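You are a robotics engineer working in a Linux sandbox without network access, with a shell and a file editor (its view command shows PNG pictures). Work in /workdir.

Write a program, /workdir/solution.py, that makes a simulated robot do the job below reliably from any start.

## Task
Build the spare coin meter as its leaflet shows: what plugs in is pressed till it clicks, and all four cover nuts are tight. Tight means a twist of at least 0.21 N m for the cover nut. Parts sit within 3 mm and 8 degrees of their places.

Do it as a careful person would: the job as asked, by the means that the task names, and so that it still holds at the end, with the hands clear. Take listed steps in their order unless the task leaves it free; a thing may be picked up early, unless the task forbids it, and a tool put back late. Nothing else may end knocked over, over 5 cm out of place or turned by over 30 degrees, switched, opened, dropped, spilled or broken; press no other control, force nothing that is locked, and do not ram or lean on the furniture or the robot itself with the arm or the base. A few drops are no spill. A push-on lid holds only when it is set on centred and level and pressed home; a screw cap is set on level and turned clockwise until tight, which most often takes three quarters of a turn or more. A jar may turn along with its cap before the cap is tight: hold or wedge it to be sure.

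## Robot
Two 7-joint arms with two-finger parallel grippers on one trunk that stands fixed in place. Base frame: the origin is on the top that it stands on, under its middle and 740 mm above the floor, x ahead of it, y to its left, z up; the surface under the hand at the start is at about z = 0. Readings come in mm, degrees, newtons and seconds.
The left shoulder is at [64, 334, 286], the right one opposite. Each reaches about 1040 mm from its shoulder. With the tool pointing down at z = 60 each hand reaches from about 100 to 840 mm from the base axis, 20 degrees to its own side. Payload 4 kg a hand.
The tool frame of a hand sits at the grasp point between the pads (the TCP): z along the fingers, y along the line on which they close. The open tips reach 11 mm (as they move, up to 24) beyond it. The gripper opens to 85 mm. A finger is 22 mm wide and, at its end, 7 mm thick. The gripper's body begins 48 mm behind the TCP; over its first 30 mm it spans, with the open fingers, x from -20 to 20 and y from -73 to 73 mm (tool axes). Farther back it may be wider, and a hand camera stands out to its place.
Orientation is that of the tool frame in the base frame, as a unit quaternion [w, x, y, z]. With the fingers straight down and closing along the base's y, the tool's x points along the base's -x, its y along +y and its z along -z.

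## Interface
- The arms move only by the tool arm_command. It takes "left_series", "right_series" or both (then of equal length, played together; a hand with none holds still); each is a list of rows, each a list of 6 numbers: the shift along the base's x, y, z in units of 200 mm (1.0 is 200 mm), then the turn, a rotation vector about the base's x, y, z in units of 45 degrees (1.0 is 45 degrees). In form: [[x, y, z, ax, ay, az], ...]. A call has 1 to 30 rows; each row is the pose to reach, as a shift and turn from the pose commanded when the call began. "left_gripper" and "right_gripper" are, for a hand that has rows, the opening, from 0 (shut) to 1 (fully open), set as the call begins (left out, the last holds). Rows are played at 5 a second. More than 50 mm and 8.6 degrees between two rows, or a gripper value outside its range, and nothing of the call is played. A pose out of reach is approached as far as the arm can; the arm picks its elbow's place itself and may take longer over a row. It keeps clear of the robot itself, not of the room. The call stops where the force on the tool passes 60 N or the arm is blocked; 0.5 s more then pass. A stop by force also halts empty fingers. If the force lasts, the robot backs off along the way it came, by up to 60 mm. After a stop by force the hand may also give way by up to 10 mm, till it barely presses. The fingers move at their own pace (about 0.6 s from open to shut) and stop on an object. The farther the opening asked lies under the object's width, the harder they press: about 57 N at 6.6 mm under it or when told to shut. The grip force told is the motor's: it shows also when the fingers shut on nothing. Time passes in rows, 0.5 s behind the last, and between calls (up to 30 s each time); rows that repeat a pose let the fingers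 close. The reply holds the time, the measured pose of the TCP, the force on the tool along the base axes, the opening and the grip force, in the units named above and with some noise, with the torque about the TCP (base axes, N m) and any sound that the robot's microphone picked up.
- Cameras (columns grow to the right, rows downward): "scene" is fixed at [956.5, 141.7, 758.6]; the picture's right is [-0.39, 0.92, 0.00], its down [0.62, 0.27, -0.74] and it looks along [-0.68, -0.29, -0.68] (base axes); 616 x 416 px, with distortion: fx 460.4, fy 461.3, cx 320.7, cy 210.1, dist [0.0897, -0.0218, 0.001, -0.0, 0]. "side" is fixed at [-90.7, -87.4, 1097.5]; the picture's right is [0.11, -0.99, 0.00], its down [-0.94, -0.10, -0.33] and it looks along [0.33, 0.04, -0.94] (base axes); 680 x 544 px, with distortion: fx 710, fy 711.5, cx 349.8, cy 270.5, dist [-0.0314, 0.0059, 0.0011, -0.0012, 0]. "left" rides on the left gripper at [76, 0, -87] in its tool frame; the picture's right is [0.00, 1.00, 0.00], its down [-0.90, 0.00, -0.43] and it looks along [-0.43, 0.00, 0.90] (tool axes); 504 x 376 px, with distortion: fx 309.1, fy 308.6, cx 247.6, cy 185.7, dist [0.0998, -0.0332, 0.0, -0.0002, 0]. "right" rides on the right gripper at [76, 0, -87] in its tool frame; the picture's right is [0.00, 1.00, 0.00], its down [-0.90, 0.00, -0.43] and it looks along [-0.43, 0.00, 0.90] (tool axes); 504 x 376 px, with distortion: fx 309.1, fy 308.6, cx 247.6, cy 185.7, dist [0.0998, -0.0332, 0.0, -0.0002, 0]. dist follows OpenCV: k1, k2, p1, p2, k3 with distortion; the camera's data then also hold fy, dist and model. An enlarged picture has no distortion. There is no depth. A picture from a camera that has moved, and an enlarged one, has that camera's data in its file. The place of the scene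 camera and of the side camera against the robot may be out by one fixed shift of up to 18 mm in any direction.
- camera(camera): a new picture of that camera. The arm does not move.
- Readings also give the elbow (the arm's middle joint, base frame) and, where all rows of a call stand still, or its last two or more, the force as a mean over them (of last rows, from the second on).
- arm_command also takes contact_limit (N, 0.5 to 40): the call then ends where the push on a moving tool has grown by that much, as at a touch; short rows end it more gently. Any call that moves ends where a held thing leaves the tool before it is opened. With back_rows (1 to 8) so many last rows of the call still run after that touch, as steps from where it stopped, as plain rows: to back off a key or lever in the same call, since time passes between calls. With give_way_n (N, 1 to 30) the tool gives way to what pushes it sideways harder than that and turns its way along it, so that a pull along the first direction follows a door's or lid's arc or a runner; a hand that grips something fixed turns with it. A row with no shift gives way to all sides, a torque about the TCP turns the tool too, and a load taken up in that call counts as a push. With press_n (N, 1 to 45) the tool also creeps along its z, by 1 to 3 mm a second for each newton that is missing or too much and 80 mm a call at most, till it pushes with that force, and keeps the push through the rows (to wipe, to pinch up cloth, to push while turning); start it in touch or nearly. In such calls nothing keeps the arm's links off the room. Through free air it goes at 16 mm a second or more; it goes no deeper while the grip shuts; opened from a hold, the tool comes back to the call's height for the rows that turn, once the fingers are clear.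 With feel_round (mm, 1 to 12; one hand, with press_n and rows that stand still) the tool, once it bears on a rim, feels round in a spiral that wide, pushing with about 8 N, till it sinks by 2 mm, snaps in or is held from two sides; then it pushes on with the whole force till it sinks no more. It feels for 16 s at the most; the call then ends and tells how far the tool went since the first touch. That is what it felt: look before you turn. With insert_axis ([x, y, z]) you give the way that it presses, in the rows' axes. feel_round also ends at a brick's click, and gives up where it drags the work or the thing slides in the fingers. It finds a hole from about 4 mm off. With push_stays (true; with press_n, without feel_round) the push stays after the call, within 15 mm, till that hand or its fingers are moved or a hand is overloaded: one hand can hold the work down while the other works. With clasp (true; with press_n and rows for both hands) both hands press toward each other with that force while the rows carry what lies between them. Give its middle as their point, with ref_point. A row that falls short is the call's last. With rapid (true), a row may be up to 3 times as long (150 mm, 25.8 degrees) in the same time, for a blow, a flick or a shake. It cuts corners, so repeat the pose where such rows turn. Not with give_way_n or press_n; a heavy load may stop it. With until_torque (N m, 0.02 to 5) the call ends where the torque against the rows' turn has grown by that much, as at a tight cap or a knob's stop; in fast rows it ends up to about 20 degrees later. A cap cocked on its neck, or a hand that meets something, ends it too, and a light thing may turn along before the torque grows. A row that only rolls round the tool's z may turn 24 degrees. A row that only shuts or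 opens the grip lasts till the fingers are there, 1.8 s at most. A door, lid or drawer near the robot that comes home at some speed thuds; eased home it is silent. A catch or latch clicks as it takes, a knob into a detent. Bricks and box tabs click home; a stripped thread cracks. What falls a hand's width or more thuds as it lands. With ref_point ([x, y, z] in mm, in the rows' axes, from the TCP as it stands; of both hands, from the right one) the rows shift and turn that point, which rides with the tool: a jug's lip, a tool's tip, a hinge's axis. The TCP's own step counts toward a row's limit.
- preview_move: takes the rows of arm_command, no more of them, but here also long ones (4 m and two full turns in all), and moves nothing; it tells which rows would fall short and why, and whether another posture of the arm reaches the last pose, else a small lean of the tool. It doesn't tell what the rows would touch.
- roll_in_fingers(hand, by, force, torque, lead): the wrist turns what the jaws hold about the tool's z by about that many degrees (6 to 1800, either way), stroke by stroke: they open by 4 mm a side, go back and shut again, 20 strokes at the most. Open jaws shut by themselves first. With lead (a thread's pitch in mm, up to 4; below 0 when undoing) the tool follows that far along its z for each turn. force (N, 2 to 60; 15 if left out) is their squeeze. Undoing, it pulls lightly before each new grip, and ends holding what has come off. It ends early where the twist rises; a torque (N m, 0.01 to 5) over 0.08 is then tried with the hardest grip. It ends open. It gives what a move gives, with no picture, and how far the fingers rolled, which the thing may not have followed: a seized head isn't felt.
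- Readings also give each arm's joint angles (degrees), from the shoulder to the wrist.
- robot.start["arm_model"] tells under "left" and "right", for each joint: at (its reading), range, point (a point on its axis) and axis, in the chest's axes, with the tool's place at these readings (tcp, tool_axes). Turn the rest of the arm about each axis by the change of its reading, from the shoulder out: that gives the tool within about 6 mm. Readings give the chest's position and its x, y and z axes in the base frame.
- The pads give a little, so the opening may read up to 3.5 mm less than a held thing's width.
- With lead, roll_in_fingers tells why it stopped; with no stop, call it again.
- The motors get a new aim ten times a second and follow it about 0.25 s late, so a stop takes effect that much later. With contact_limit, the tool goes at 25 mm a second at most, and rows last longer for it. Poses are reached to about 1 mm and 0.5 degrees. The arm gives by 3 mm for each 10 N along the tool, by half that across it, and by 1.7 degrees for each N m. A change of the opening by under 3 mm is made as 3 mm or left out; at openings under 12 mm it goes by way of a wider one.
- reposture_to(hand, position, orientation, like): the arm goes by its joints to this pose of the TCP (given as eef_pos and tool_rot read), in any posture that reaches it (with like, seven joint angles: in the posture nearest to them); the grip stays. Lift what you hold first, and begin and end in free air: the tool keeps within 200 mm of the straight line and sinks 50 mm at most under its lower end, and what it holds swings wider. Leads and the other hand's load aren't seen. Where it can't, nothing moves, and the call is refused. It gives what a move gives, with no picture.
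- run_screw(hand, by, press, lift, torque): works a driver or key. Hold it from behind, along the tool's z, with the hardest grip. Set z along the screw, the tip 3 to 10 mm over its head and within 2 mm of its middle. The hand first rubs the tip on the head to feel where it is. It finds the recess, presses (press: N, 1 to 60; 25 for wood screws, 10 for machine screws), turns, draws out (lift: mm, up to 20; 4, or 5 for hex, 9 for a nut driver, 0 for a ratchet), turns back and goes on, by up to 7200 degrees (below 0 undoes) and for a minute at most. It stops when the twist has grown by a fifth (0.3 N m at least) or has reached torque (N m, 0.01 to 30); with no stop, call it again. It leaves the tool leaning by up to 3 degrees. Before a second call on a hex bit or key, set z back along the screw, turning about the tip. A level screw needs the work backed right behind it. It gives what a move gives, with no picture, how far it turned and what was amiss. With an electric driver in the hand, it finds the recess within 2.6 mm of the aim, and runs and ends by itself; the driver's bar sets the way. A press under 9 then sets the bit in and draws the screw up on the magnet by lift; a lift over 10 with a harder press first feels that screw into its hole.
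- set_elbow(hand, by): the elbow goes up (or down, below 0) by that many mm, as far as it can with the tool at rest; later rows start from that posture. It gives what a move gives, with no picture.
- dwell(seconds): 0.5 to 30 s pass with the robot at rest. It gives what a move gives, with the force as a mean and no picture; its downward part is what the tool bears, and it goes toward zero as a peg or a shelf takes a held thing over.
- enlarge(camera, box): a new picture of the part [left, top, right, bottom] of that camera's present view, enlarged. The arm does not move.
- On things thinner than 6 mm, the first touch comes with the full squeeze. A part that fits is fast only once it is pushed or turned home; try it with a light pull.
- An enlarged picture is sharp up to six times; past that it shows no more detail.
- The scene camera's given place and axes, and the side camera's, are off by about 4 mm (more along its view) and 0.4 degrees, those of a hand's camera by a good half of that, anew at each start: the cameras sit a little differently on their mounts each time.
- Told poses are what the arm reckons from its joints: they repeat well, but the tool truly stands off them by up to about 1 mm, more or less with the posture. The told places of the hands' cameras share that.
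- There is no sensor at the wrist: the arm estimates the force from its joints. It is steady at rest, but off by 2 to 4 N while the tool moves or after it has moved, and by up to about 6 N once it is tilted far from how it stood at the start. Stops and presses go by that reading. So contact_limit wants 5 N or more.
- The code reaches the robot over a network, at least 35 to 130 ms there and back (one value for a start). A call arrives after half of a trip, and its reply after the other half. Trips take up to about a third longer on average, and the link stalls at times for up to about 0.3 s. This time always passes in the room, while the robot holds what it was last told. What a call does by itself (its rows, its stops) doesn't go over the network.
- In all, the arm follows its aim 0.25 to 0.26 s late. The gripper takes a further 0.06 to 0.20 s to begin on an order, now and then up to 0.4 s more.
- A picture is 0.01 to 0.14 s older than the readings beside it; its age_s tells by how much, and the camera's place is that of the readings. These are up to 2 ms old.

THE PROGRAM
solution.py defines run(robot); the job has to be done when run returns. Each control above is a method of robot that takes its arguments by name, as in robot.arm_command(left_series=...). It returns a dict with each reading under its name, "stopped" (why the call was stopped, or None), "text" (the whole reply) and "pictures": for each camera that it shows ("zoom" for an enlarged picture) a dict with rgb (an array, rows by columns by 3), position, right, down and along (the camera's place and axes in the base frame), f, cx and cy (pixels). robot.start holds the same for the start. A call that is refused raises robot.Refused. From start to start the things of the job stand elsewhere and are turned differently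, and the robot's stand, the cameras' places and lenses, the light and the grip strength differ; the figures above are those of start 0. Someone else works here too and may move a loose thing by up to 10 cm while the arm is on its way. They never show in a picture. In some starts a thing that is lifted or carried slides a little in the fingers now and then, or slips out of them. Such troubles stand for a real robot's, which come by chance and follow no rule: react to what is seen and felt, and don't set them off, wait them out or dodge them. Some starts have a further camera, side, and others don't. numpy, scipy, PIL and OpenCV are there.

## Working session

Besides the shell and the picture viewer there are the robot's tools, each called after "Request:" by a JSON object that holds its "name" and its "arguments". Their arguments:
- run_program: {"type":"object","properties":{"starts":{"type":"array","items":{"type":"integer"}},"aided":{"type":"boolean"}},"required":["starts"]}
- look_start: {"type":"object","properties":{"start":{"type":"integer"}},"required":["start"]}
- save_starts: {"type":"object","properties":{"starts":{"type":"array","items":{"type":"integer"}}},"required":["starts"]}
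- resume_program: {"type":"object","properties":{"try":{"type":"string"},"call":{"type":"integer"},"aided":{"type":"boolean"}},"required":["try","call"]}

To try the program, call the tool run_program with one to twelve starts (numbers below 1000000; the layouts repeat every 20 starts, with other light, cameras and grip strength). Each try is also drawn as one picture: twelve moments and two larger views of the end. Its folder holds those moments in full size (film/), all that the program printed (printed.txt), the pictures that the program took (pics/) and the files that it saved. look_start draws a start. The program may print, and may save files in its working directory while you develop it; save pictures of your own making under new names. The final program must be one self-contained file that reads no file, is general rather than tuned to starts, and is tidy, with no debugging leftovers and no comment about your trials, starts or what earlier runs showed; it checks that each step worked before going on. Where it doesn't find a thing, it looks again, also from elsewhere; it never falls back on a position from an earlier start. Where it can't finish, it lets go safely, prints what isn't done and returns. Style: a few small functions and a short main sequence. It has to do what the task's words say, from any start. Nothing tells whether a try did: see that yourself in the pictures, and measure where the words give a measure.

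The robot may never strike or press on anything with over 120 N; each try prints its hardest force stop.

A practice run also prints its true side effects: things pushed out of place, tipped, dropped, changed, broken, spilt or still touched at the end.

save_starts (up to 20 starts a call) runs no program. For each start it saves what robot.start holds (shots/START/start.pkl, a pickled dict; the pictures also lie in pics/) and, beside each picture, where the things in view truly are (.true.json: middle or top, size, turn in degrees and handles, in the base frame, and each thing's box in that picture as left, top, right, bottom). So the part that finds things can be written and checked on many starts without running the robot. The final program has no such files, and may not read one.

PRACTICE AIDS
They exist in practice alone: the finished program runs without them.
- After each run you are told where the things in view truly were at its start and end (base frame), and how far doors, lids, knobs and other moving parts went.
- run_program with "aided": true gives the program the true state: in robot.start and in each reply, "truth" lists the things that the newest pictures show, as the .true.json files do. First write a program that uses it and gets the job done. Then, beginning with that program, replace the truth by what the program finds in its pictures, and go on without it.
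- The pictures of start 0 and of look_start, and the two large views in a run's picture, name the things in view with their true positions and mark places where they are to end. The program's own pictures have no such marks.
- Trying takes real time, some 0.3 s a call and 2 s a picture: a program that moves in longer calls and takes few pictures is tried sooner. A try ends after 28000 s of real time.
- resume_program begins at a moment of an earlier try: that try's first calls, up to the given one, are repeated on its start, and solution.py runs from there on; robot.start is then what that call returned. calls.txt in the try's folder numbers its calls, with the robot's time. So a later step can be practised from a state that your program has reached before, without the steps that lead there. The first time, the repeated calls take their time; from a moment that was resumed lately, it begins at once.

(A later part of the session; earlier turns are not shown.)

```bash
cd /workdir && cat src/40*.py
```

```text
# ---------------------------------------------------------------- seeing

class View:
    """An undistorted picture, its camera's pose, and what of the hand stands in front of it."""

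    def __init__(self, picture, pose, blind=Shape(), tool=None):
        self.pose, self.blind, self.tool = pose, blind, tool
        self.f, self.centre = picture["f"], np.array([picture["cx"], picture["cy"]])
        self.rgb = picture["rgb"]
        self.size = np.array(self.rgb.shape[1::-1])

    def from_tool(self):
        """The same view, in the frame of the tool that took it."""
        view = copy.copy(self)
        view.pose, view.blind = inverse(self.tool) @ self.pose, self.blind.moved(inverse(self.tool))
        return view

    def slopes(self):
        fine, broad = (cv2.GaussianBlur(self.rgb.astype(np.float32), (0, 0), blur) for blur in (0.9, 5))
        return [cv2.Sobel(fine, -1, *order, scale=1 / 8) / (broad + 25) for order in ((1, 0), (0, 1))]

    @property
    def eye(self):
        return self.pose[:3, 3]

    def project(self, points):
        """Pixels of the points, and the pixels per mm there."""
        p = (points - self.eye) @ self.pose[:3, :3]
        scale = self.f / np.maximum(p[..., 2], 1)
        return p[..., :2] * scale[..., None] + self.centre, scale

    def sees(self, points, others):
        pixels = self.project(points)[0]
        seen = ((pixels > 3) & (pixels < self.size - 4)).all(1)
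        if seen.any():
            seen[seen] = ~(self.blind + others).hides(points[seen], self.eye)
        return seen

    def in_sight(self, pixels, z, others):
        """At which of these pixels nothing hides the level z."""
        rays = ((pixels - self.centre) / self.f) @ self.pose[:3, :2].T + self.pose[:3, 2]
        points = self.eye + rays * (z - self.eye[2]) / rays[..., 2:]
        return ~(self.blind + others).hides(points.reshape(-1, 3), self.eye).reshape(points.shape[:-1])

    def uncovered(self, shape):
        """The mask of the pixels that neither the hand nor this shape takes up."""
        mask = np.ones(self.size[::-1], np.uint8)
        for corners in self.project((self.blind + shape).corners())[0]:
            cv2.fillConvexPoly(mask, cv2.convexHull(np.rint(corners).astype(np.int32)), 0)
        return cv2.erode(mask, disc(3))

    def match(self, points, tangents, reach):
        """For each point of an edge: the picture's edge nearby, as a direction, a distance along it and a weight."""
        pixels, scale = self.project(points)
        along = unit(self.project(points + tangents)[0] - pixels)
        across = along[:, ::-1] * (1, -1)
        span = int(reach * scale.mean() + 2.5)
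        steps = np.arange(-span, span + 1)
        grid = (pixels[:, None] + steps[:, None] * across[:, None]).astype(np.float32)
        gx, gy = (cv2.remap(g, grid, None, cv2.INTER_LINEAR) for g in self.slopes)
        crossing, running = (np.linalg.norm(gx * d[:, :1, None] + gy * d[:, 1:, None], axis=2) for d in (across, along))
        before, here, after = crossing[:, :-2], crossing[:, 1:-1], crossing[:, 2:]
        strength = np.maximum(here - 2.5 * running[:, 1:-1], 0) * (here >= before) * (here > after)
        offset = (steps[1:-1] + 0.5 * (after - before) / np.maximum(2 * here - before - after, 1e-6) * (strength > 0))
        offset = offset / scale[:, None]
        weight = strength ** 2 / (strength ** 2 + 0.015 ** 2)
        best = np.argmax(weight * strength ** 0.15 * np.exp(-2 * (offset / (reach + 1 / scale.mean())) ** 2), 1)
        rows = np.arange(len(points))
        direction = unit(np.cross(tangents, points - self.eye))
        direction *= np.sign(((direction @ self.pose[:3, :2]) * across).sum(1, keepdims=True))
        return direction, offset[rows, best], weight[rows, best]

    def ways(self, points, tangents):
        """Which of 12 directions the edges take in the picture."""
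        return np.rint(heading(self.project(points + tangents)[0] - self.project(points)[0]) / 15).astype(int) % 12

    def edge_maps(self, pixel):
        """How clearly an edge runs through each place, for 12 directions, in pixels of the given size."""
        gx, gy = self.slopes
        xx, xy, yy = ((a * b).sum(2) for a, b in ((gx, gx), (gx, gy), (gy, gy)))
        maps = []
        for a in np.radians(np.arange(12) * 15):
            running = xx * np.cos(a) ** 2 + xy * np.sin(2 * a) + yy * np.sin(a) ** 2
            strength = np.maximum(np.sqrt(np.abs(xx + yy - running)) - 2.5 * np.sqrt(np.abs(running)), 0)
            clear = cv2.blur((strength ** 2 / (strength ** 2 + 0.015 ** 2)).astype(np.float32), (2, 2))
            clear = cv2.GaussianBlur(cv2.dilate(clear, disc(pixel / 2)), (0, 0), 0.3 * pixel)
            maps.append(cv2.resize(clear, None, fx=1 / pixel, fy=1 / pixel, interpolation=cv2.INTER_AREA))
        return np.array(maps)


PLAN = np.stack(np.meshgrid(np.arange(-90, 690, 1.5), np.arange(690, -600, -1.5), [0]), -1)[:, :, 0]


def from_above(views, z, covering=ROBOT, ground=None):
    """One view from straight above, put together as if everything lay at the height z (over the ground), and where it shows anything."""
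    points = PLAN + Z * (z + ground.under(PLAN)[..., None] if ground else z)
    layers = []
    for view in views:
        pixels = view.project(points)[0].astype(np.float32)
        shown = cv2.remap(view.uncovered(covering), pixels, None, cv2.INTER_NEAREST) > 0
        if ground:
            rays = view.eye - points[shown]
            shown[shown] = np.all([ground.gaps(points[shown] + rays * rise / rays[:, 2:]) > 0 for rise in (8, 16, 26, 38)], 0)
        layers.append(np.where(shown[..., None], cv2.remap(view.rgb, pixels, None, cv2.INTER_LINEAR), np.int16(999)))
    layers = np.sort(layers, 0)
    count = (layers[..., :1] < 999).sum(0, keepdims=True)
    median = sum(np.take_along_axis(layers, k, 0)[0] for k in (np.maximum(count - 1, 0) // 2, count // 2)) / 2
    picture = dict(rgb=np.minimum(median, 255).astype(np.uint8), f=1e7 / 1.5, cx=0, cy=0)
    return View(picture, shift(*PLAN[0, 0] + 1e7 * Z) @ turn(X, 180)), count[0, ..., 0] > 0


def visible_edges(shape, T, view, others):
    """The shape cut down to the edges that this view can show."""
    placed = shape.moved(T)
    points, tangents, keep = placed.outline(view.eye)
    keep[keep] = view.sees(points, placed + others) & (angle(tangents, points - view.eye) % 165 > 15)
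    return Shape(edges=shape.edges[keep], kinds=shape.kinds[keep])


def edge_equations(edges, T, view, reach):
    """Weighted equations for the small move of the shape (turn about its origin, shift) that the view asks for."""
    points, tangents, _ = edges.moved(T).outline(view.eye)
    if len(points) == 0:
        return np.zeros((0, 6)), np.zeros(0), np.zeros(0)
    direction, offset, weight = view.match(points, tangents, reach)
    tolerance = max(0.4 * reach, 0.8 / view.project(T[:3, 3])[1])
    weight = weight / (1 + (offset / tolerance) ** 4)
    return np.hstack([np.cross(points - T[:3, 3], direction) * np.pi / 180, direction]), offset, weight


def nudge(T, step):
    return at(turn(step[:3]) @ T, T[:3, 3] + step[3:])


Fit = collections.namedtuple("Fit", "pose share count")


def fit(shape, T, views, others, reaches, stiffness=(0,) * 6):
    """Moves the shape onto the edges in the views. Gives its pose, the share of its edges found, and their number."""
    moved, stiffness = np.zeros(6), np.diag(stiffness)
    for reach in reaches:
        seen = [visible_edges(shape, T, view, others) for view in views]
        for _ in range(3):
            J, offset, weight = map(np.concatenate, zip(*(edge_equations(e, T, v, reach) for e, v in zip(seen, views))))
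            step = np.linalg.solve((J.T * weight) @ J + stiffness + 0.2 * np.eye(6), J.T @ (weight * offset) - stiffness @ moved)
            T, moved = nudge(T, step), moved + step
    return Fit(T, weight.sum() / (len(weight) + 10), len(weight))


def lattice(span, cell):
    return np.stack(np.meshgrid(*(np.arange(-(s // cell), s // cell + 1) * cell for s in span)), -1).reshape(-1, 3)


def capture(shape, T, views, others, span, cell):
    """Shifts the shape, within the span, to where most of its edges lie on edges of the views."""
    moves, score = lattice(span, cell), 0
    for view in views:
        points, tangents, _ = visible_edges(shape, T, view, others).moved(T).outline(view.eye)
        if len(points):
            every, pixel = 1 + len(points) // 300, cell * view.project(points)[1].mean()
            maps = view.edge_maps(pixel)
            u, v = np.clip((view.project(points[::every] + moves[:, None])[0] + 0.5) / pixel, 0, np.array(maps.shape[:0:-1]) - 1).astype(int).T
            score = score + every * maps[view.ways(points, tangents)[::every, None], v, u].sum(0)
    return shift(*moves[np.argmax(score - 1e-3 * np.linalg.norm(moves, axis=1))]) @ T


def sphere(count):
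    """Directions spread evenly over a sphere."""
    z = 1 - (2 * np.arange(count) + 1) / count
    a = np.arange(count) * np.pi * (3 - 5 ** 0.5)
    return np.stack([np.sqrt(1 - z * z) * np.cos(a), np.sqrt(1 - z * z) * np.sin(a), z], 1)


SIGHTS = np.vstack([Z, sphere(250)])


@functools.cache
def aspect(shape, sight):
    """Some points and tangents of the edges that show from far off in one of the SIGHTS."""
    eye = shape.middle + 2000 * SIGHTS[sight]
    points, tangents, _ = shape.outline(eye)
    shown = ~shape.hides(points, eye) & (angle(tangents, SIGHTS[sight]) % 165 > 15)
    every = 1 + len(shape.edges) // 400
    return points[shown][::every], tangents[shown][::every]


def search(shape, turns, foot, span, views, cell, count, others=Shape()):
    """The likeliest poses of the shape with one of these orientations, standing within the span of that place."""
    moves, tables, middle = lattice(span, cell), [], foot + shape.middle[2] * Z
    for view in views:
        centre, scale = view.project(middle)
        lookup = np.rint((view.project(middle + moves)[0] - centre) / (scale * cell)).astype(int)
        u, v = np.abs(lookup).max(0)
        maps = 100 * view.edge_maps(scale * cell) - 45
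        maps *= view.in_sight((np.dstack(np.indices(maps.shape[1:])[::-1]) + 0.5) * scale * cell, middle[2], others)
        maps = np.pad(maps, ((0, 0), (v, v), (u, u))).astype(np.int16)
        windows = np.lib.stride_tricks.sliding_window_view(maps, (2 * v + 1, 2 * u + 1), (1, 2))
        tables.append((view, scale * cell, windows, (lookup + (u, v)) @ (1, 2 * u + 1)))
    found = []
    for R in turns:
        T, score = shape.standing(R, foot), 0
        for view, pixel, windows, lookup in tables:
            points, tangents = aspect(shape, np.argmax(SIGHTS @ ((view.eye - middle) @ R[:3, :3])))
            points, tangents = carry(T, points), carry(R, tangents)
            u, v = np.clip((view.project(points)[0] + 0.5) / pixel, 0, np.array(windows.shape[2:0:-1]) - 1).astype(int).T
            score = score + windows[view.ways(points, tangents), v, u].sum(0, dtype=np.int16).ravel()[lookup].astype(int)
        found.append((score.max(), shift(*moves[score.argmax()]) @ T))
    best = []
    for _, T in sorted(found, key=lambda pair: -pair[0]):
        if all(distance > 6 or degrees > 25 for distance, degrees in (mismatch(T, other) for other in best)):
            best.append(T)
        if len(best) == count:
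            break
    return best


@functools.cache
def tumbles(kind):
    """The orientations in which a part may lie, bar those that look the same."""
    if kind in ONE_WAY:
        ups = [(up, 360, 5) for up in (Z, *sphere(400)[:45])]
    elif kind in ROUND:
        ups = [(Z, 1, 1), (-Z, 1, 1), *((turn(Y, tilt)[:3, 2], 360, 12) for tilt in range(15, 180, 15))]
    else:
        ups = [(Z, 180, 4), (-Z, 180, 4), (X, 360, 6), (Y, 360, 6), *((up, 360, 12) for up in sphere(110) if up[0] > 0)]
    return [turn(Z, yaw) @ swing(up + 1e-6, Z) for up, whole, step in ups for yaw in range(0, whole, step)]


def merit(found):
    """How well a fit is borne out; a part seldom lies upside down."""
    return (found.share - 0.3 - 0.06 * (found.pose[2, 2] < -0.5)) * found.count


def locate(kind, place, views, others, guesses=()):
    """The best fit of a small part that lies somehow on top of whatever is near this place."""
    shape, body, relief = SHAPES[kind], shift(*HOLDS[kind][0]), Relief(others, 0)
    ground = np.minimum(relief.under(place + lattice((20, 20, 0), 2)), CEILING)
    starts, best = list(guesses), Fit(np.eye(4), 0, 1e6)
    for z in np.arange(ground.min() + 2, ground.max() + 8, 16):
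        starts += search(shape, tumbles(kind), np.append(place[:2], z), (22, 22, 8), views, 2, 6, others)
    while True:
        fits = [fit(shape, capture(shape, T, views, others, (4, 4, 4), 1), views, others, (2, 1.2, 0.8)) for T in starts]
        resting = [f for f in fits if relief.gaps(carry(f.pose, shape.middle)) > -2 and relief.gap(carry(f.pose, shape.edges[:, 0])) < 9]
        found = max([best, *resting], key=merit)
        if merit(found) < merit(best) + 5:
            return best
        best, starts = found, [found.pose @ body @ turn(X, a) @ inverse(body) for a in (0, 90, 180, 270)]


def best_views(views, shape, T, count):
    points = carry(T, shape.edges[::10, 0])
    return sorted(views, key=lambda view: angle(view.eye - T[:3, 3], Z) / 300 - view.sees(points, Shape()).mean())[:count]


def blur(picture, mm):
    return cv2.GaussianBlur(picture.astype(np.float32), (0, 0), mm / 1.5)


def clues(rgb, shown, ground):
    """For a view from above: the kinds of small parts that look alike, how large they show, and where something looks like them."""
    logs = np.log(rgb + np.float32(10))
    red, green, blue = (logs - np.median(logs[shown & (ground == 0)], 0)).transpose(2, 0, 1)
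    light, redness, warmth = (red + green + blue) / 3, red - green, (red + green) / 2 - blue
    plain = (np.abs(warmth) < 0.25) & (redness > -0.25)
    flat = cv2.morphologyEx(np.where(shown, ground, 99), cv2.MORPH_GRADIENT, disc(4)) < 10
    grain = blur(np.abs(blur(light, 1) - blur(light, 3)) * flat * plain, 3)
    contrast = light - blur(light * shown, 20) / (blur(shown, 20) + 1e-3)
    return [(("timer",), 8, warmth < -0.4),
            (("cap",), 8, (redness > 0.8) & (light > -0.9)),
            (("relay", "sensor", "nut"), 8, np.clip(warmth / 0.15 - 0.8, 0, 1) * (redness > -0.1) * (redness < warmth)),
            (("display",), 8, (light < -0.7) & (redness > -0.06) & (grain < 0.08)),
            (("chute", "mouthpiece"), 11, np.clip(grain / 0.07 - 0.3, 0, 1)),
            (("fuse",), 6, plain * np.clip(contrast / 0.4 - 0.3, 0, 1) * np.clip(light / 0.3 + 0.3, 0, 1))]
```

```bash
cd /workdir && cat src/50*.py src/60*.py
```

```text
# ---------------------------------------------------------------- the arms

DOWN = turn(X, 180)                                              # tool pointing down, its camera on the +x side
CAMERA = shift(76, 0, -86) @ turn(Y, -25.52) @ turn(Z, 90)       # a hand camera in its tool's frame
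UPPER_ARM, FOREARM, WRIST = 421, 314, 310                        # link lengths, the last from the wrist's centre to the TCP
OPEN = 85
FINGER_STRIPS = wire((0, 44.35, -24.9), (0, 44.35, 9.2), (0, 49.5, 9.2), (0, 49.5, -24.9), (0, 44.35, -24.9), step=1).moved(shift(11))


def tip_depth(width):
    """How far the finger tips reach beyond the TCP."""
    return np.sqrt(57.15 ** 2 - (width / 2 - 4.9) ** 2) - 32.3


@functools.cache
def fingers(width):
    tip = tip_depth(width)
    return union(block(22, 7, tip - 37.5, tip, y=side * (width / 2 + 3.5), step=50)
                 + block(15, 7, tip - 45, tip - 6.5, y=side * (width / 2 + 10.5), step=50) for side in (-1, 1))


@functools.cache
def palm(width):
    tip = tip_depth(width)
    knuckles = [block(32, 35, tip - 56, tip - 42, y=side * (width / 2 + 17.5)) + block(39, 50, tip - 72, tip - 56, y=side * (0.3 * width + 27))
                for side in (-1, 1)]
    return solid([*knuckles, block(26, 40, -123, -83, x=-42), block(40, 0.3 * width + 128, -100, tip - 72), rod(80, -160, -98), rod(94, -WRIST, -160)])


@functools.cache
def finger_skin(width):
    return fingers(width).skin(5, faces=2)


@functools.cache
def palm_skin(width):
    points = (palm(width) + block(38, 26, -26, 1).moved(CAMERA) + block(36, 16, -128, -105, x=55)).skin(15)
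    return points[(points[:, 2] > -130) | (np.arange(len(points)) % 5 == 0)]


def rows_to(start, poses):
    """The rows of arm_command that lead through these poses."""
    rows, last = [], np.zeros(3)
    for T in poses:
        v = rotation_vector(T @ inverse(start))
        last = min((v + k * 360 * unit(v) for k in (-1, 0, 1)), key=lambda w: length(w - last))
        rows.append([*((T[:3, 3] - start[:3, 3]) / 200).tolist(), *(last / 45).tolist()])
    return rows


def straight(A, B, step=45.0):
    """Poses along the straight way from A to B."""
    distance, degrees = mismatch(A, B)
    count = int(max(distance / step, degrees / 8)) + 1
    v = rotation_vector(B @ inverse(A))
    return [at(turn(v, k / count) @ A, A[:3, 3] + (B[:3, 3] - A[:3, 3]) * k / count) for k in range(1, count + 1)]


class Arm:
    def __init__(self, robot, name, room):
        self.robot, self.name, self.room, self.reply = robot, name, room, robot.start
        self.side = 1 if name == "left" else -1
        self.shoulder = np.array([60.0, 330 * self.side, 286])
        self.lens = robot.start["pictures"][name]
        self.mount, self.offsets = np.eye(4), []        # how the camera truly sits, and how its told places differ from the tool's
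        self.held = self.grip = None                    # the thing in the fingers, and the tool's pose in its frame
        self.out_of_reach, self.heard = [], ""

    def read(self, key):
        return self.reply[f"{self.name}_{key}"]

    @property
    def tool(self):
        T = shift(*self.read("eef_pos"))
        T[:3, :3] = Rotation.from_quat(np.roll(self.read("tool_rot"), -1)).as_matrix()
        return T

    def wrist(self, T):
        return T[..., :3, 3] - WRIST * T[..., :3, 2] - self.shoulder

    def bends(self, T):
        """For tool poses, with the elbow straight up: the forearm's direction, and the wrist's bend and two rolls."""
        wrist, ahead = self.wrist(T), T[..., :3, 2]
        across, stretch = unit(np.cross(Z, wrist)), length(wrist)[..., None]
        cosine = np.clip((stretch ** 2 + FOREARM ** 2 - UPPER_ARM ** 2) / (2 * FOREARM * stretch), -1, 1)
        forearm = unit(wrist) * cosine + np.cross(across, unit(wrist)) * np.sqrt(1 - cosine ** 2)
        hinge = unit(np.cross(forearm, ahead))
        return forearm, angle(forearm, ahead), angle_about(forearm, across, hinge), angle_about(ahead, -hinge, T[..., :3, 1])

    def strain(self, T):
        """How hard it is for the arm to take these tool poses: about 0 to 5, infinite where it cannot."""
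        wrist = self.wrist(T)
        forearm, bend, first_roll, last_roll = self.bends(T)
        stretch, radius, bearing, twist = length(wrist), length(wrist[..., :2]), heading(wrist) * self.side, wrap(first_roll + last_roll)
        outward = unit(wrist[..., :2])
        nearest = np.clip(outward @ -self.shoulder[:2], 0, np.maximum(radius, length((wrist - FOREARM * forearm)[..., :2])))
        to_trunk = length(self.shoulder[:2] + nearest[..., None] * outward)
        spare = np.array([(stretch - 255) / 40, (722 - stretch) / 40, (radius - 150) / 60, (168 - np.abs(bearing)) / 60, (110 - bend) / 15,
                          (165 - np.abs(twist)) / 50, (to_trunk - 100) / 60])
        strain = (np.clip(1 - spare, 0, 1) ** 2).sum(0) * 2 + (twist / 150) ** 2 + (bearing < -100) + (stretch / 700) ** 2
        strain += np.abs(twist - wrap(2 * first_roll) / 2) > 150
        for failed in self.out_of_reach:
            strain += 10 * (length(wrist - self.wrist(failed)) < 70) * (angle(T[..., :3, 0], failed[:3, 0]) < 40)
        return np.where(spare.min(0) > 0, strain, np.inf)

    def posture(self, T, wound):
        """A tool pose as the wrist's bearing and radius, the TCP's height, two leans, and the twist that is nearest to wound."""
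        wrist = self.wrist(T)
        local = turn(Z, -heading(wrist)) @ T
        lean = swing(-Z, local[:3, 2])
        twist = heading((inverse(lean @ DOWN) @ local)[:3, 0])
        return np.array([heading(wrist), length(wrist[:2]), T[2, 3], *rotation_vector(lean)[:2], wound + wrap(twist - wound)])

    def pose(self, bearing, radius, height, lean_x=0, lean_y=0, twist=0):
        T = turn(Z, bearing) @ turn([lean_x, lean_y, 0]) @ DOWN @ turn(Z, twist)
        x, y, _ = self.shoulder + radius * turn(Z, bearing)[:3, 0] + WRIST * T[:3, 2]
        return shift(x, y, height) @ T

    def swing_to(self, T):
        """Poses that swing the arm round its shoulder to T: tucked in past the trunk, and never through the wrist's end stop."""
        joints = self.read("joint angles")
        stops = [self.posture(self.tool, (joints[4] + joints[6]) * self.side), self.posture(T, wrap(sum(self.bends(T)[2:])))]
        if (stops[0][0] * self.side < -100) != (stops[1][0] * self.side < -100):
            stops[1:1] = [np.array([stop[0], 200, 330, 0, 0, stop[5]]) for stop in stops]
        poses = [self.tool]
        for a, b in zip(stops, stops[1:]):
            rough = [self.pose(*posture) for posture in np.linspace(a, b, 9)]
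            steps = np.max(list(map(mismatch, rough, rough[1:])), 0) / (43, 7.6)
            poses += [self.pose(*posture) for posture in np.linspace(a, b, int(8 * steps.max()) + 2)[1:]]
        return poses

    def way_to(self, T):
        """Poses that lead up and well over everything, to T or to a place right above it."""
        load = [carry(inverse(self.grip), self.held.shape.skin(12))] if self.held else []
        body = np.vstack([finger_skin(40), palm_skin(OPEN), *load])
        way = self.swing_to(T)
        lifts = maximum_filter1d([max(0, 15 - self.room.gap(carry(P, body))) for P in way], 3)
        way = [self.tool, *(shift(z=lift) @ P for lift, P in zip(lifts, way))]
        return [P for A, B in zip(way, way[1:]) if max(mismatch(A, B)) > 0.1 for P in straight(A, B)] + way[-1:]

    def can_follow(self, poses):
        rows = rows_to(self.tool, poses[::-1 - len(poses) // 30][::-1])
        return "fall short" not in self.robot.preview_move(**{f"{self.name}_series": rows})["text"]

    def take(self, reply):
        """Notes the readings and the sounds of a reply, and where the held part is by now."""
        self.reply = reply
        self.heard += "".join(line for line in reply["text"].splitlines() if line.startswith("heard"))
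        if self.held:
            part = self.held
            part.pose = self.tool @ inverse(self.grip)
            if "left the tool" in str(reply["stopped"]) or self.read("width") < 2:
                part.found, self.held = False, None
                raise Trouble(f"the {part.kind} slipped out of the fingers")

    def play(self, poses, width=None, **options):
        """Moves through the poses. Gives the reason if the move was stopped."""
        if width is not None:
            options[f"{self.name}_gripper"] = float(min(width, OPEN)) / OPEN
        for first in range(0, len(poses), 30):
            self.take(self.robot.arm_command(**{f"{self.name}_series": rows_to(self.tool, poses[first:first + 30])}, **options))
            if self.reply["stopped"]:
                return self.reply["stopped"]

    def move(self, poses, width=None, **options):
        """A move that has to run to its end."""
        stopped = self.play(poses, width, **options)
        if stopped:
            raise Trouble(stopped)

    def glide(self, *poses):
        """A slow move from pose to pose. At a touch it goes back to where it began."""
        start = self.tool
        if self.play([P for A, B in zip((start, *poses), poses) for P in straight(A, B, 5)], contact_limit=15):
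            self.play(straight(self.tool, start, 10))
            raise Trouble(f"the {self.name} hand met something")

    def settle(self, T, tries=4):
        for _ in range(tries):
            self.move(straight(self.tool, T))
            distance, degrees = mismatch(self.tool, T)
            if distance < 0.4 and degrees < 0.2:
                break

    def rise(self, height):
        self.move(straight(self.tool, shift(z=height) @ self.tool, 18))

    def press(self, force, rows=12, feel=0):
        """Pushes straight down with that force, and gives way to the sides or feels round for a hole."""
        self.play([self.tool] * rows, press_n=force, insert_axis=[0, 0, -1], **(dict(feel_round=feel) if feel else dict(give_way_n=3)))

    def ease(self):
        """Takes most of the push off."""
        if self.read("contact_force")[2] > 11:
            self.press(5, 5)

    def let_go(self, opening):
        """Opens the fingers and draws them back."""
        self.held = None
        self.play([self.tool] * 3, opening)
        self.play(straight(self.tool, self.tool @ shift(z=-40), 8))

    def unwind(self):
        """Rises and brings the arm back into its plain posture, at once or else in stages."""
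        self.play(straight(self.tool, shift(z=max(0, 380 - self.tool[2, 3])) @ self.tool))
        bearing = np.clip(heading(self.wrist(self.tool)), -60, 60)
        T, plain = self.pose(bearing, 330, 380), np.array([-self.side * bearing, 5, 0, 90, 0, 85, 0])
        goal = dict(hand=self.name, position=T[:3, 3].tolist(), orientation=np.roll(Rotation.from_matrix(T[:3, :3]).as_quat(), 1).tolist())
        for most in (360, 0, 25, 25, 12, 25, 25, 360, 25, 12, 25, 360):
            joints = self.read("joint angles")
            if np.abs(plain - joints).max() > 20:
                with contextlib.suppress(self.robot.Refused):
                    self.take(self.robot.reposture_to(like=(joints + np.clip(plain - joints, -most, most)).tolist(), **goal))

    def travel(self, T, width=None, onward=()):
        """Goes to T over everything else, and slowly down to it, if the poses onward from there are in reach too."""
        way = self.way_to(T)
        if not self.can_follow([*way, T, *onward]):
            self.unwind()
            way = self.way_to(T)
            if not self.can_follow([*way, T, *onward]):
                self.out_of_reach += [T, *onward]
                raise OutOfReach(f"the {self.name} arm cannot get there")
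        self.move(way, width)
        if way[-1][2, 3] > T[2, 3] + 1:
            self.glide(T)
        self.settle(T, 1)

    def park(self):
        T = self.pose(65 * self.side, 300, 340)
        if mismatch(self.tool, T)[0] > 20:
            self.travel(T)

    def viewpoint(self, target, bearing, slant, distance, twist, leeway):
        """The most upright tool pose that has the camera there, seen from the target, and the target in its picture."""
        sight = -(turn(Z, bearing) @ turn(Y, slant))[:3, 2]
        camera = turn(Z, heading(target - self.shoulder) + twist) @ DOWN @ CAMERA
        seen = sight @ camera[:3, :3]
        seen = np.append(np.clip(seen[:2] / seen[2], (-leeway, -0.7 * leeway), (leeway, -0.05)), 1)
        return at(swing(camera[:3, :3] @ seen, sight) @ camera, target - distance * sight) @ inverse(CAMERA)

    def viewpoints(self, target, size, others, start):
        """Up to three easy tool poses that show so many mm round the target from well apart."""
        distance = 190 + 0.45 * size
        choices = np.array(list(itertools.product(range(start, start + 360, 30), (18, 30, 42), (0, 50), (-80, 0, 80))))
        poses = np.array([self.viewpoint(target, bearing, slant, distance + farther, twist, 0.6 - size / 2 / distance)
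                          for bearing, slant, farther, twist in choices])
        eyes = (poses @ CAMERA)[:, :3, 3]
        patch = target + lattice((10, 10, 0), 10) + 5 * Z
        cost = self.strain(poses) + angle(poses[:, :3, 2], -Z) / 30 + np.abs(choices[:, 1] - 30) / 20 + choices[:, 2] / 50
        for k in np.flatnonzero(cost < np.inf):
            free = self.room.gap(carry(poses[k], np.vstack([finger_skin(OPEN), palm_skin(OPEN)]))) > 10
            cost[k] += 5 * others.hides(patch, eyes[k]).mean() if free else np.inf
        last = self.tool
        for _ in range(3):
            k = np.argmin(cost + angle(poses[:, :3, 0], last[:3, 0]) / 150)
            if cost[k] < np.inf:
                last = poses[k]
                apart = angle(eyes - target, eyes[k] - target)
                cost += np.where(apart < 12, np.inf, np.maximum(45 - apart, 0) / 6)
                yield last

    def picture(self, target=None, size=None):
        """A view from where the hand is: all of it, or enlarged to show so many mm round the target."""
        full = np.array(self.lens["rgb"].shape[1::-1])
        low, high = full * 0, full
        if target is not None:
            p = carry(inverse(self.tool @ CAMERA @ self.mount), target)
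            bend = 1 + self.lens["dist"][0] * (p[:2] @ p[:2]) / p[2] ** 2
            half = np.clip(size / 2 * self.lens["f"] / p[2] / full[1], 1 / 12, 1 / 2) * full
            middle = np.clip(p[:2] / p[2] * self.lens["f"] * bend + (self.lens["cx"], self.lens["cy"]), half, full - half)
            low, high = middle - half, middle + half
        picture = self.robot.enlarge(camera=self.name, box=[round(v) for v in (*low, *high)])["pictures"]["zoom"]
        told = np.vstack([np.transpose([picture[key] for key in ("right", "down", "along", "position")]), (0, 0, 0, 1)]) @ inverse(CAMERA)
        self.offsets.append((self.tool - told)[:3, 3])
        tool, width = shift(*np.median(self.offsets, 0)) @ told, round(self.read("width"))
        return View(picture, tool @ CAMERA @ self.mount, (fingers(width) + palm(width)).moved(tool), tool)

    def calibrate(self):
        """Finds how the camera sits on its mount, from where it sees the open fingers."""
        views = []
        for bearing in (5, 25, 45, 65):
            self.travel(self.pose(bearing * self.side, 300, 340), OPEN)
            views += [self.picture(carry(self.tool, np.array([0, y, -5])), 55).from_tool() for y in (-46, 46)]
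            for view in views:
                view.blind = Shape()
            T = capture(FINGER_STRIPS, np.eye(4), views, Shape(), (9, 7, 11), 0.6)
            found = fit(FINGER_STRIPS, T, views, Shape(), (0.8, 0.5, 0.3), (1e6, 1e6, 1e6, 0, 0, 0))
            if found.share > 0.7:
                break
        self.mount = inverse(found.pose @ CAMERA) @ CAMERA


# ---------------------------------------------------------------- what is where

LEVEL = (1e5, 1e5, 0, 0, 0, 300)                # the stiffness of a fit for what stands flat on the table
BENCH = {"left mat": (0, 260), "right mat": (0, -270), "leaflet": (168, 0)}                  # roughly, against each other
LARGE = {"case": (0, 49), "cover": (21, 3), "board": (17, 5), "token box": (9, 40)}          # usual height of the foot, and of the face over it
SWEEP = ((65, 250, -3), (25, 280, 3), (5, 420, 22), (-25, 430, 22), (-50, 400, 15), (-35, 250, -3), (-85, 250, -3))


class Thing:
    """A thing on the table. While it is not found, its pose is the last one known, if any."""

    def __init__(self, kind, pose=None):
        self.kind, self.shape, self.pose = kind, SHAPES[kind], pose
        self.found, self.seen_by = pose is not None, None

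    def note(self, pose, arm=None):
        self.pose, self.found, self.seen_by = pose, True, arm

    @property
    def body(self):
        return self.shape.moved(self.pose)

    @property
    def middle(self):
        return carry(self.pose, self.shape.middle)


def footprints(things, margin):
    """Where these things are, seen from above."""
    return Relief(solid(thing.body for thing in things), margin).under(PLAN) > 0


class World:
    def __init__(self, robot):
        self.arms = [Arm(robot, name, Relief(Shape(), 0, 265)) for name in ("right", "left")]
        self.meter, self.bench, self.parts = Thing("case"), [], [Thing(step.kind) for step in STEPS]
        self.hopes = collections.defaultdict(lambda: np.ones(PLAN.shape[:2]))       # lower where a look was in vain
        self.random = np.random.default_rng(0)

    @property
    def things(self):
        return [self.meter, *self.parts]

    def others(self, *but):
        return ROBOT + solid(thing.body for thing in (*self.bench, *self.things) if thing.found and thing not in but)

    def within(self, points, ahead, aside):
        """Which points are at most so far behind the leaflet's foot and beside its middle."""
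        x, y, _ = np.moveaxis(carry(inverse(self.bench[-1].pose), points), -1, 0)
        return (x < ahead) & (np.abs(y) < aside)

    def arm_near(self, point):
        return self.arms[int(point[1] > self.meter.pose[1, 3])]

    def make_way(self, arm):
        for other in self.arms:
            if other is not arm:
                other.park()

    def sweep(self, arm):
        """Views of all the table round this arm."""
        self.make_way(arm)
        if not arm.offsets:
            arm.calibrate()
        for bearing, radius, lean in SWEEP:
            camera = shift(*arm.shoulder[:2]) @ turn(Z, bearing * arm.side) @ shift(radius, 0, 430) @ turn(Y, -lean)
            arm.travel(camera @ DOWN @ shift(-76, 0, 86), OPEN)
            yield arm.picture()

    def close_up(self, arm, target, size, others):
        self.make_way(arm)
        views = []
        for T in arm.viewpoints(target, size, others, self.random.integers(30)):
            with contextlib.suppress(OutOfReach):
                arm.travel(T, OPEN)
                views.append(arm.picture(target, size))
        return views

    def find_large(self, thing, views):
        """Looks for a large thing as it usually lies, and for one that got lost also at a slant round its last place."""
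        foot, face = LARGE[thing.kind]
        shape, others, found = thing.shape, self.others(), []
        turns = [turn(Z, yaw) for yaw in range(0, 360 if thing.kind in ONE_WAY else 180, 3)]
        starts = search(shape, turns, np.array([330, 40, foot]), (240, 500, 0), [from_above(views, foot + face)[0]], 3, 3)
        if thing.pose is not None and foot > 0:
            for place in np.append(thing.middle[:2], 30) + lattice((70, 70, 0), 70):
                starts += search(shape, tumbles(thing.kind), place, (36, 36, 32), best_views(views, shape, at(thing.pose, place), 3), 4, 1)
        for T in starts:
            best = best_views(views, shape, T, 4)
            T = capture(shape, T, best, others, (7, 7, 7 * (foot > 0)), 1.7)
            found.append(fit(shape, T, best, others, (4, 3, 2, 1.2), np.multiply(LEVEL, foot == 0)))
        thing.note(max(found, key=lambda f: f.share * f.count / (f.count + 100)).pose)

    def find_bench(self, views):
        mats = union(SHAPES[kind].moved(shift(*place)) for kind, place in BENCH.items() if "mat" in kind)
        bench, = search(mats, [turn(Z, yaw) for yaw in range(-10, 11)], np.array([330, 40, 0]), (150, 250, 0), [from_above(views, 9)[0]], 4, 1)
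        others = self.others()
        for kind, place in BENCH.items():
            shape, T = SHAPES[kind], bench @ shift(*place)
            best = best_views(views, shape, T, 5)
            self.bench.append(Thing(kind, fit(shape, capture(shape, T, best, others, (20, 20, 0), 2), best, others, (4, 3, 2), LEVEL).pose))
        for arm in self.arms:
            arm.room = Relief(ROBOT + self.bench[-1].body, 15, CEILING)

    def identify(self, parts, place, least_share):
        """Looks closely at a place. Tells whether one of these parts lies there."""
        arm, others = self.arm_near(place), self.others()
        views = self.close_up(arm, place, 100, others)
        if len(views) > 1:
            fits = {kind: locate(kind, place, views, others) for kind in {part.kind for part in parts}}
            part = max(parts, key=lambda part: fits[part.kind].share)
            if fits[part.kind].share > least_share:
                part.note(fits[part.kind].pose, arm)
        return any(part.found for part in parts)

    def find_small(self, views):
        """Looks closely at the places whose colour is most like that of the small parts that are missing."""
        relief = Relief(self.others(), 0)
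        plan, shown = from_above(views, 10, ROBOT + self.bench[-1].body, relief)
        ground, table = relief.under(PLAN), shown & self.within(PLAN, 140, 560) & (PLAN[..., 0] > -50)
        usual = 1 - 0.65 * footprints((thing for thing in self.things if thing.kind in LARGE), 3)
        for kinds, size, looks in clues(plan.rgb, shown, ground):
            hope, misses = self.hopes[kinds], 0
            while misses < 5 and (wanted := [part for part in self.parts if part.kind in kinds and not part.found]):
                spots = looks * table * ~footprints((part for part in self.parts if part.found and part.kind not in LARGE), 6)
                likely = np.max([usual if part.pose is None else 0.2 + np.exp(-(length((PLAN - part.middle)[..., :2]) / 140) ** 2)
                                 for part in wanted], 0)
                peak = np.unravel_index(np.argmax((blur(spots, size) - blur(spots, 3 * size)) * likely * hope), hope.shape)
                if not self.identify(wanted, PLAN[peak] + Z * max(16, ground[peak] + 4), 0.37 + 0.05 * hope[peak]):
                    hope[length(PLAN - PLAN[peak]) < 18] *= 0.3
                    misses += 1

    def survey(self):
        """Looks over the whole table for all that is not found."""
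        views = [view for arm in self.arms for view in self.sweep(arm)]
        self.bench = []
        for thing in self.things:
            if thing.kind in LARGE and not thing.found:
                self.find_large(thing, views)
        self.find_bench(views)
        self.find_small(views)

    def examine(self, thing, arm):
        """Measures from close by, with this arm's camera, how a thing lies."""
        others = self.others(thing)
        views = self.close_up(arm, thing.middle, max(100, thing.shape.span + 10), others)
        if len(views) < 2:
            raise OutOfReach(f"the {arm.name} arm cannot look at the {thing.kind}")
        if thing.kind in LARGE:
            T = capture(thing.shape, thing.pose, views, others, (12, 12, 0 if thing is self.meter else 6), 1.5)
            found = fit(thing.shape, T, views, others, (3, 2, 1.2, 0.8), np.multiply(LEVEL, 0.1 * (thing is self.meter)))
        else:
            found = locate(thing.kind, thing.middle, views, others, [thing.pose])
        if found.share < 0.37:
            thing.found = False
            raise Trouble(f"the {thing.kind} is not where it was")
        thing.note(found.pose, arm)
```

```bash
cd /workdir && cat src/70*.py src/80*.py
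```

```text
# ---------------------------------------------------------------- how to take hold of a part, and where to bring it

REGRIP = 6                                      # the cost of setting a part down on its way
STEEPEST = 62                                   # how far the tool may lean


@functools.cache
def grips(kind, awkward):
    """The ways to hold a part: poses of the tool in its frame, their widths, how poor each is, and how far off its middle."""
    shape, found, height = SHAPES[kind], [], SHAPES[kind].corners()[..., 2].max()
    depths, offsets = ((6, 3, 0, -3, -6), (0, -5, 5, -10, 10)) if awkward else ((6, 3, 0, -3), (0,))
    for axis, pitch, twist, depth, offset in itertools.product(HOLDS[kind][2], range(0, 360, 10), (0, 180), depths, offsets):
        middle, size = (Z * height / 2, (8, 8, height)) if axis == "z" else HOLDS[kind][:2]
        R = {"x": turn(Z, 90), "y": np.eye(4), "z": turn(X, 90)}[axis] @ DOWN @ turn(Y, pitch) @ turn(Z, twist)
        width = round(size["xyz".index(axis)])
        G = at(R, middle) @ shift(offset, 0, depth - tip_depth(width))
        x, _, z = carry(inverse(G), middle + lattice((1 - np.abs(R[:3, 1]).round()) * size / 2, 2)).T
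        on_pad = (np.abs(x) < 10) & (z < tip_depth(width) - 2)
        hand = carry(G, np.vstack([finger_skin(width + 4), palm_skin(width)]))
        if on_pad.sum() > min(15, 0.15 * len(on_pad)) and shape.distance(hand).min() > 1:
            found.append((G, width, (6 - depth + abs(offset)) / 6 + 2 * (axis == "z") + width / 60, offset))
    return tuple(map(np.array, zip(*found)))


def alike(kind, T):
    """The poses in which a part lies just as it does at T."""
    if kind in ROUND:
        return np.array([T @ turn(Z, heading(T[2, :3]) + a) for a in range(0, 360, 15)])
    return np.array([T] if kind in ONE_WAY else [T, T @ turn(Z, 180)])


def free_spots(world, part, relief):
    """Flat places on the table with much room round them, rather near the part and in reach of both arms."""
    points = PLAN[::10, ::10].reshape(-1, 3)
    points = points[world.within(points, -40, 440) & (points[:, 0] > 100) & (length(np.abs(points) - (60, 330, 0)) > 220)]
    reach = part.shape.span / 2 + 2
    heights = relief.under(points[:, None] + lattice((reach, reach, 0), 4))
    room = cv2.distanceTransform(np.uint8(relief.heights < 12), cv2.DIST_L2, 5)[tuple(relief.cells(points).T[::-1])]
    worth = np.minimum(room, 100) - length(points - part.middle) / 10 - length(points - world.meter.middle) / 20
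    worth -= 50 * (length(np.abs(points) - (60, -330, 0)) > 670)
    worth[(np.ptp(heights, axis=1) > 0.5) | (heights.max(1) > 12)] = -np.inf
    while worth.max() > -np.inf:
        k = worth.argmax()
        yield points[k] + Z * heights[k].max()
        worth[length(points - points[k]) < 70] = -np.inf


def rests(part):
    """The orientations in which a part can be set down."""
    found = [np.eye(4)]
    if part.pose[2, 2] < 0.8 and part.kind not in LARGE:
        found += [turn(X, 90)] + [turn(Y, -90)] * (part.kind in ("timer", "relay")) + [turn(X, 180)] * int(part.pose[2, 2] < -0.8)
    return [turn(Z, yaw) @ R for R in found for yaw in range(0, 360, 30)]


class Plan:
    """The cheapest way for a part to its seat: directly, or by way of the table, where it is taken anew.

    An awkward plan may also hold the part off its middle, and leaves the fingers less room."""

    def __init__(self, world, part, step, awkward):
        others = world.others(part)
        self.arms, self.reliefs = world.arms, {margin: Relief(others, margin) for margin in (1, 2, 7)}
        self.seats = shift(*step.seat) @ alike(part.kind, np.eye(4))
        spots = itertools.islice(free_spots(world, part, self.reliefs[2]), 4 if awkward else 10)
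        self.places = np.array([part.pose, *(part.shape.standing(R, spot) for spot in spots for R in rests(part))])
        choices, widths, poor, offsets = grips(part.kind, awkward)
        onward = direct = self.costs(world.meter.pose @ self.seats, choices, widths, 8, True)[0].min(1) + np.where(offsets, np.inf, 0)
        staged = self.costs(self.places, choices, widths, STEEPEST, awkward)[0]
        for _ in range(3):
            self.values = REGRIP + (staged + onward[:, None] + poor).min((0, 2))
            self.values[0] += 100
            onward = np.minimum(direct, (staged + self.values[:, None]).min(1))
        poses = alike(part.kind, part.pose)
        cost, openings = self.costs(poses, choices, widths, STEEPEST, awkward)
        cost += onward[:, None] + poor + np.array([arm is not part.seen_by for arm in self.arms])[:, None, None]
        a, p, g = np.unravel_index(cost.argmin(), cost.shape)
        self.cost, self.arm, self.pose, self.grip = cost[a, p, g], self.arms[a], poses[p], choices[g]
        self.width, self.opening, self.direct = widths[g], openings[p, g], direct[a, g] < np.inf

    def leeway(self, tools, width, tight):
        """For tool poses, how much wider the fingers have room to open: up to 24 mm, and 0 where the hand does not fit."""
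        near, gap = (self.reliefs[1], -1) if tight else (self.reliefs[2], 0.5)
        checks = [(near, finger_skin(width), gap - 1.5 * tight, 0), (self.reliefs[7], palm_skin(width + 12), 3 - 2 * tight, int(tight)),
                  (near, finger_skin(width + 3) - 25 * Z, gap, 3 * tight), *((near, finger_skin(width + e), gap, e) for e in (6, 12, 18, 24))]
        found = np.zeros(len(tools))
        for free in np.array_split(np.arange(len(tools)), 1 + len(tools) // 2000):
            for relief, skin, least, leeway in checks:
                free = free[relief.gap(skin @ tools[free, :3, :3].transpose(0, 2, 1) + tools[free, None, :3, 3]) > least]
                found[free] = leeway
        return found

    def costs(self, poses, choices, widths, steepest, tight):
        """For each arm, pose of the part and grip, the cost of holding it so; and how far to open the fingers there."""
        cost, openings = np.full((2, len(poses), len(choices)), np.inf), np.zeros((len(poses), len(choices)))
        leans = angle(poses[:, None, 2, :3], -choices[:, :3, 2])
        for width in set(widths):
            p, g = np.nonzero((leans < steepest) & (widths == width))
            tools = poses[p] @ choices[g]
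            leeway = self.leeway(tools, width, tight)
            ease = np.where(leeway > 0, 24 / (leeway + 1) + (leans[p, g] / 45) ** 2 + 4 * np.abs(tools[:, 2, 1]), np.inf)
            cost[:, p, g] = [ease + arm.strain(tools) for arm in self.arms]
            openings[p, g] = width + np.maximum(3 + leeway / 2, 4)
        return cost, openings

    def best(self, poses, values, steepest):
        """The best of these poses for the part as it is held now: its cost, its number, and how far to open the fingers there."""
        cost, openings = self.costs(poses, self.arm.grip[None], np.array([self.width]), steepest, True)
        cost = cost[self.arms.index(self.arm), :, 0] + values
        return cost.min(), cost.argmin(), openings[cost.argmin(), 0]


# ---------------------------------------------------------------- the work

ATTEMPTS = 17                                   # how often a part is picked up, or looked for, before giving up
HOVER = 12                                      # how high a part is held over where it would first touch


def confirm(world, arm, part):
    """Makes sure from just over a part that it lies as it should. Gives the small move that it shows."""
    views, others, points = [arm.picture(part.middle, part.shape.span + 40)], world.others(part), part.shape.edges[:, 0]
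    T = capture(part.shape, part.pose, views, others, (6, 6, 0), 1)
    found = fit(part.shape, T, views, others, (2, 1.2, 0.8), (30, 30, 5, 0, 0, 100))
    if found.count < 25:
        return np.eye(4)
    if found.share < 0.33 or length(carry(found.pose, points) - carry(part.pose, points)).max() > 4.5:
        raise Trouble(f"the {part.kind} does not lie as it should")
    return found.pose @ inverse(part.pose)


def check_hold(arm):
    """Measures whether the part has slid or swung in the fingers."""
    shape = arm.held.shape.moved(inverse(arm.grip))
    views = [arm.picture(carry(arm.tool, shape.middle), shape.span + 20).from_tool()]
    starts = np.eye(4), capture(shape, np.eye(4), views, Shape(), (0, 0, 12), 0.8)
    still, slid = (fit(shape, T, views, Shape(), (1.5, 1, 0.7), (1e3, 20, 1e3, 50, 100, 10)) for T in starts)
    arm.grip = arm.grip @ inverse((slid if slid.share > still.share + 0.05 else still).pose)


def pick(world, part, plan):
    arm, T = plan.arm, plan.pose @ plan.grip
    world.make_way(arm)
    arm.travel(T @ shift(z=-45), plan.opening, [T])
    T = confirm(world, arm, part) @ T
    arm.glide(T @ shift(z=-30), T)
    arm.move([arm.tool], 0)
    if abs(arm.read("width") - plan.width) > 4.5:
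        arm.let_go(plan.opening)
        raise Trouble(f"the fingers did not close on the {part.kind}")
    arm.held, arm.grip = part, plan.grip @ shift(*(inverse(T) @ arm.tool)[:3, 3] * (1, 0, 1))
    arm.rise(70)


def set_down(plan):
    """Stands the held part on the table, where it can best be taken anew."""
    arm, values = plan.arm, np.minimum(plan.values, 200)
    for _ in range(4):
        cost, k, opening = plan.best(plan.places, values, STEEPEST + 4)
        if arm.held and cost < np.inf:
            with contextlib.suppress(Trouble):
                arm.travel(shift(z=HOVER) @ plan.places[k] @ arm.grip, onward=[plan.places[k] @ arm.grip])
                break
            values[length(plan.places[:, :3, 3] - plan.places[k, :3, 3]) < 30] = np.inf
    if arm.held:
        for _ in range(12):
            arm.press(8, 6)
            if arm.read("contact_force")[2] > 5:
                break
        arm.let_go(opening)


def sight(world, arm, step, views):
    """Takes one more view of the seat, and corrects where the meter stands by the edges round the seat."""
    meter, radius = world.meter, SHAPES[step.kind].span / 2 + 30
    views.append(arm.picture(carry(meter.pose, np.array(step.seat)), 2 * radius))
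    if arm.held:
        views[-1].blind += solid([arm.held.body])
    shape, others = meter.shape.detail(step.seat, radius), world.others(meter, arm.held)
    T = capture(shape, meter.pose, views, others, (6, 6, 0), 1)
    found = fit(shape, T, views, others, (2, 1.2, 0.8), (1e4, 1e4, 1e3, 0, 0, 5))
    if found.count > 40 and found.share < 0.3:
        meter.seen_by = None
        raise Trouble(f"the seat of the {step.kind} is not where it was")
    if found.count > 40:
        meter.pose = found.pose


def sight_seat(world, arm, step, seat, grip):
    """Measures a seat from beside and from just over it, with the tool turned as it will be there."""
    views = []
    for back, height in ((60, 90), (0, step.entry + HOVER)):
        T = world.meter.pose @ seat @ grip
        arm.travel(shift(z=height) @ T @ shift(x=-back), onward=[T])
        sight(world, arm, step, views)


def press(arm, step, goal, feel):
    """Lines the held part up over its seat and presses it down. Gives how many mm it stays too high."""
    check_hold(arm)
    arm.settle(shift(z=step.entry + 4) @ goal @ arm.grip)
    arm.press(step.push, feel=feel)
    arm.ease()
    if "snap" not in arm.heard:
        check_hold(arm)
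    return (arm.tool @ inverse(arm.grip) - goal)[2, 3]


def push_home(arm, part):
    """Presses on a part that stands in its socket with the shut fingers, harder and harder. Tells whether it clicked."""
    top = np.append(part.middle[:2], part.body.corners()[..., 2].max())
    arm.move([arm.tool], 0)
    arm.settle(at(swing(arm.tool[:3, 2], -Z) @ arm.tool, top + Z * (tip_depth(0) + 5)))
    arm.press(10, 8)
    arm.press(45)
    for _ in range(8):
        if "snap" not in arm.heard and arm.read("contact_force")[2] < 54:
            arm.play([shift(z=-2) @ arm.tool])
    arm.ease()
    arm.rise(15)
    return "snap" in arm.heard


def tighten(arm, proud):
    """Runs a nut down its stud from so high over its seat. Tells whether it is tight there; one that jams higher up is undone."""
    arm.held = None
    for _ in range(6):
        arm.take(arm.robot.roll_in_fingers(hand=arm.name, by=1800, torque=NUT_TORQUE, lead=NUT_PITCH))
        proud -= NUT_PITCH * arm.reply.get("fingers rolled", 0) / 360
        if "rose to the torque" in arm.reply["text"]:
            for _ in range(2 * (proud > 4)):
                arm.take(arm.robot.roll_in_fingers(hand=arm.name, by=-900, lead=-NUT_PITCH))
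            return proud <= 4
    return False


def insert(world, arm, step, seat, opening):
    """Brings the held part home in its seat and lets go of it. Tells whether it is home."""
    if step.kind == "cover":
        arm.travel(shift(z=step.entry + HOVER) @ world.meter.pose @ seat @ arm.grip)
    else:
        sight_seat(world, arm, step, seat, arm.grip)
    part, goal, arm.heard = arm.held, world.meter.pose @ seat, ""
    for feel in (0, 3):
        proud = press(arm, step, goal, feel)
        if "snap" in arm.heard or abs(proud) < step.caught:
            break
        arm.rise(max(step.entry + HOVER - proud, HOVER))
    else:
        return False
    tight = step.kind == "nut" and tighten(arm, proud)
    arm.let_go(opening)
    if step.kind == "nut":
        return tight
    if step.clicks:
        return "snap" in arm.heard or push_home(arm, part)
    part.pose = at(goal, np.append(part.pose[:2, 3], goal[2, 3]))
    confirm(world, arm, part)
    return True


def prepare(world, step):
    """Chooses the step's part and a plan for it, and has the arm that is to move it measure the part and the meter."""
    parts = [part for part in world.parts if part.kind == step.kind]
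    if not all(thing.found for thing in (world.meter, *parts)):
        world.survey()
    if not all(part.found for part in parts):
        raise Trouble(f"the {step.kind} was not found")
    part = min(parts, key=lambda part: length(part.middle - world.meter.middle))
    arm = part.seen_by or world.arm_near(part.middle)
    for _ in range(3):
        if part.seen_by is not arm:
            world.examine(part, arm)
        plan = Plan(world, part, step, False)
        if plan.cost > 100:
            plan = Plan(world, part, step, True)
        arm = plan.arm
        if part.seen_by is arm or plan.cost == np.inf:
            break
    part.seen_by = None
    if plan.cost == np.inf:
        raise Trouble(f"there is no way to take hold of the {step.kind}")
    if world.meter.seen_by is not arm:
        world.examine(world.meter, arm)
    return part, plan


def handle(world, step):
    """Takes the step's part to its seat, or to a place on the way there. Tells whether it is home."""
    part, plan = prepare(world, step)
    arm = plan.arm
    if step.kind == "cover":
        sight_seat(world, arm, step, plan.seats[0], plan.grip)
    try:
        pick(world, part, plan)
        cost, k, opening = plan.best(world.meter.pose @ plan.seats, 0, 12)
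        if plan.direct and cost < np.inf and insert(world, arm, step, plan.seats[k], opening):
            world.parts.remove(part)
            world.meter.shape += part.shape.moved(plan.seats[k])
            return True
    finally:
        if arm.held:
            set_down(plan)


def carry_out(robot, world, step):
    """Tells whether the step could be done. Where it keeps failing, everything is looked for anew."""
    for attempt in range(1, ATTEMPTS + 1):
        try:
            if handle(world, step):
                return True
        except (Trouble, robot.Refused) as trouble:
            print(f"{step.kind}: {trouble}")
        for thing in world.things:
            thing.found &= attempt % 6 > 0


def run(robot):
    world = World(robot)
    while world.parts and carry_out(robot, world, STEPS[-len(world.parts)]):
        pass
    for arm in world.arms:
        with contextlib.suppress(Trouble, robot.Refused):
            arm.park()
    if world.parts:
        print("Not done:", ", ".join(part.kind for part in world.parts))
```

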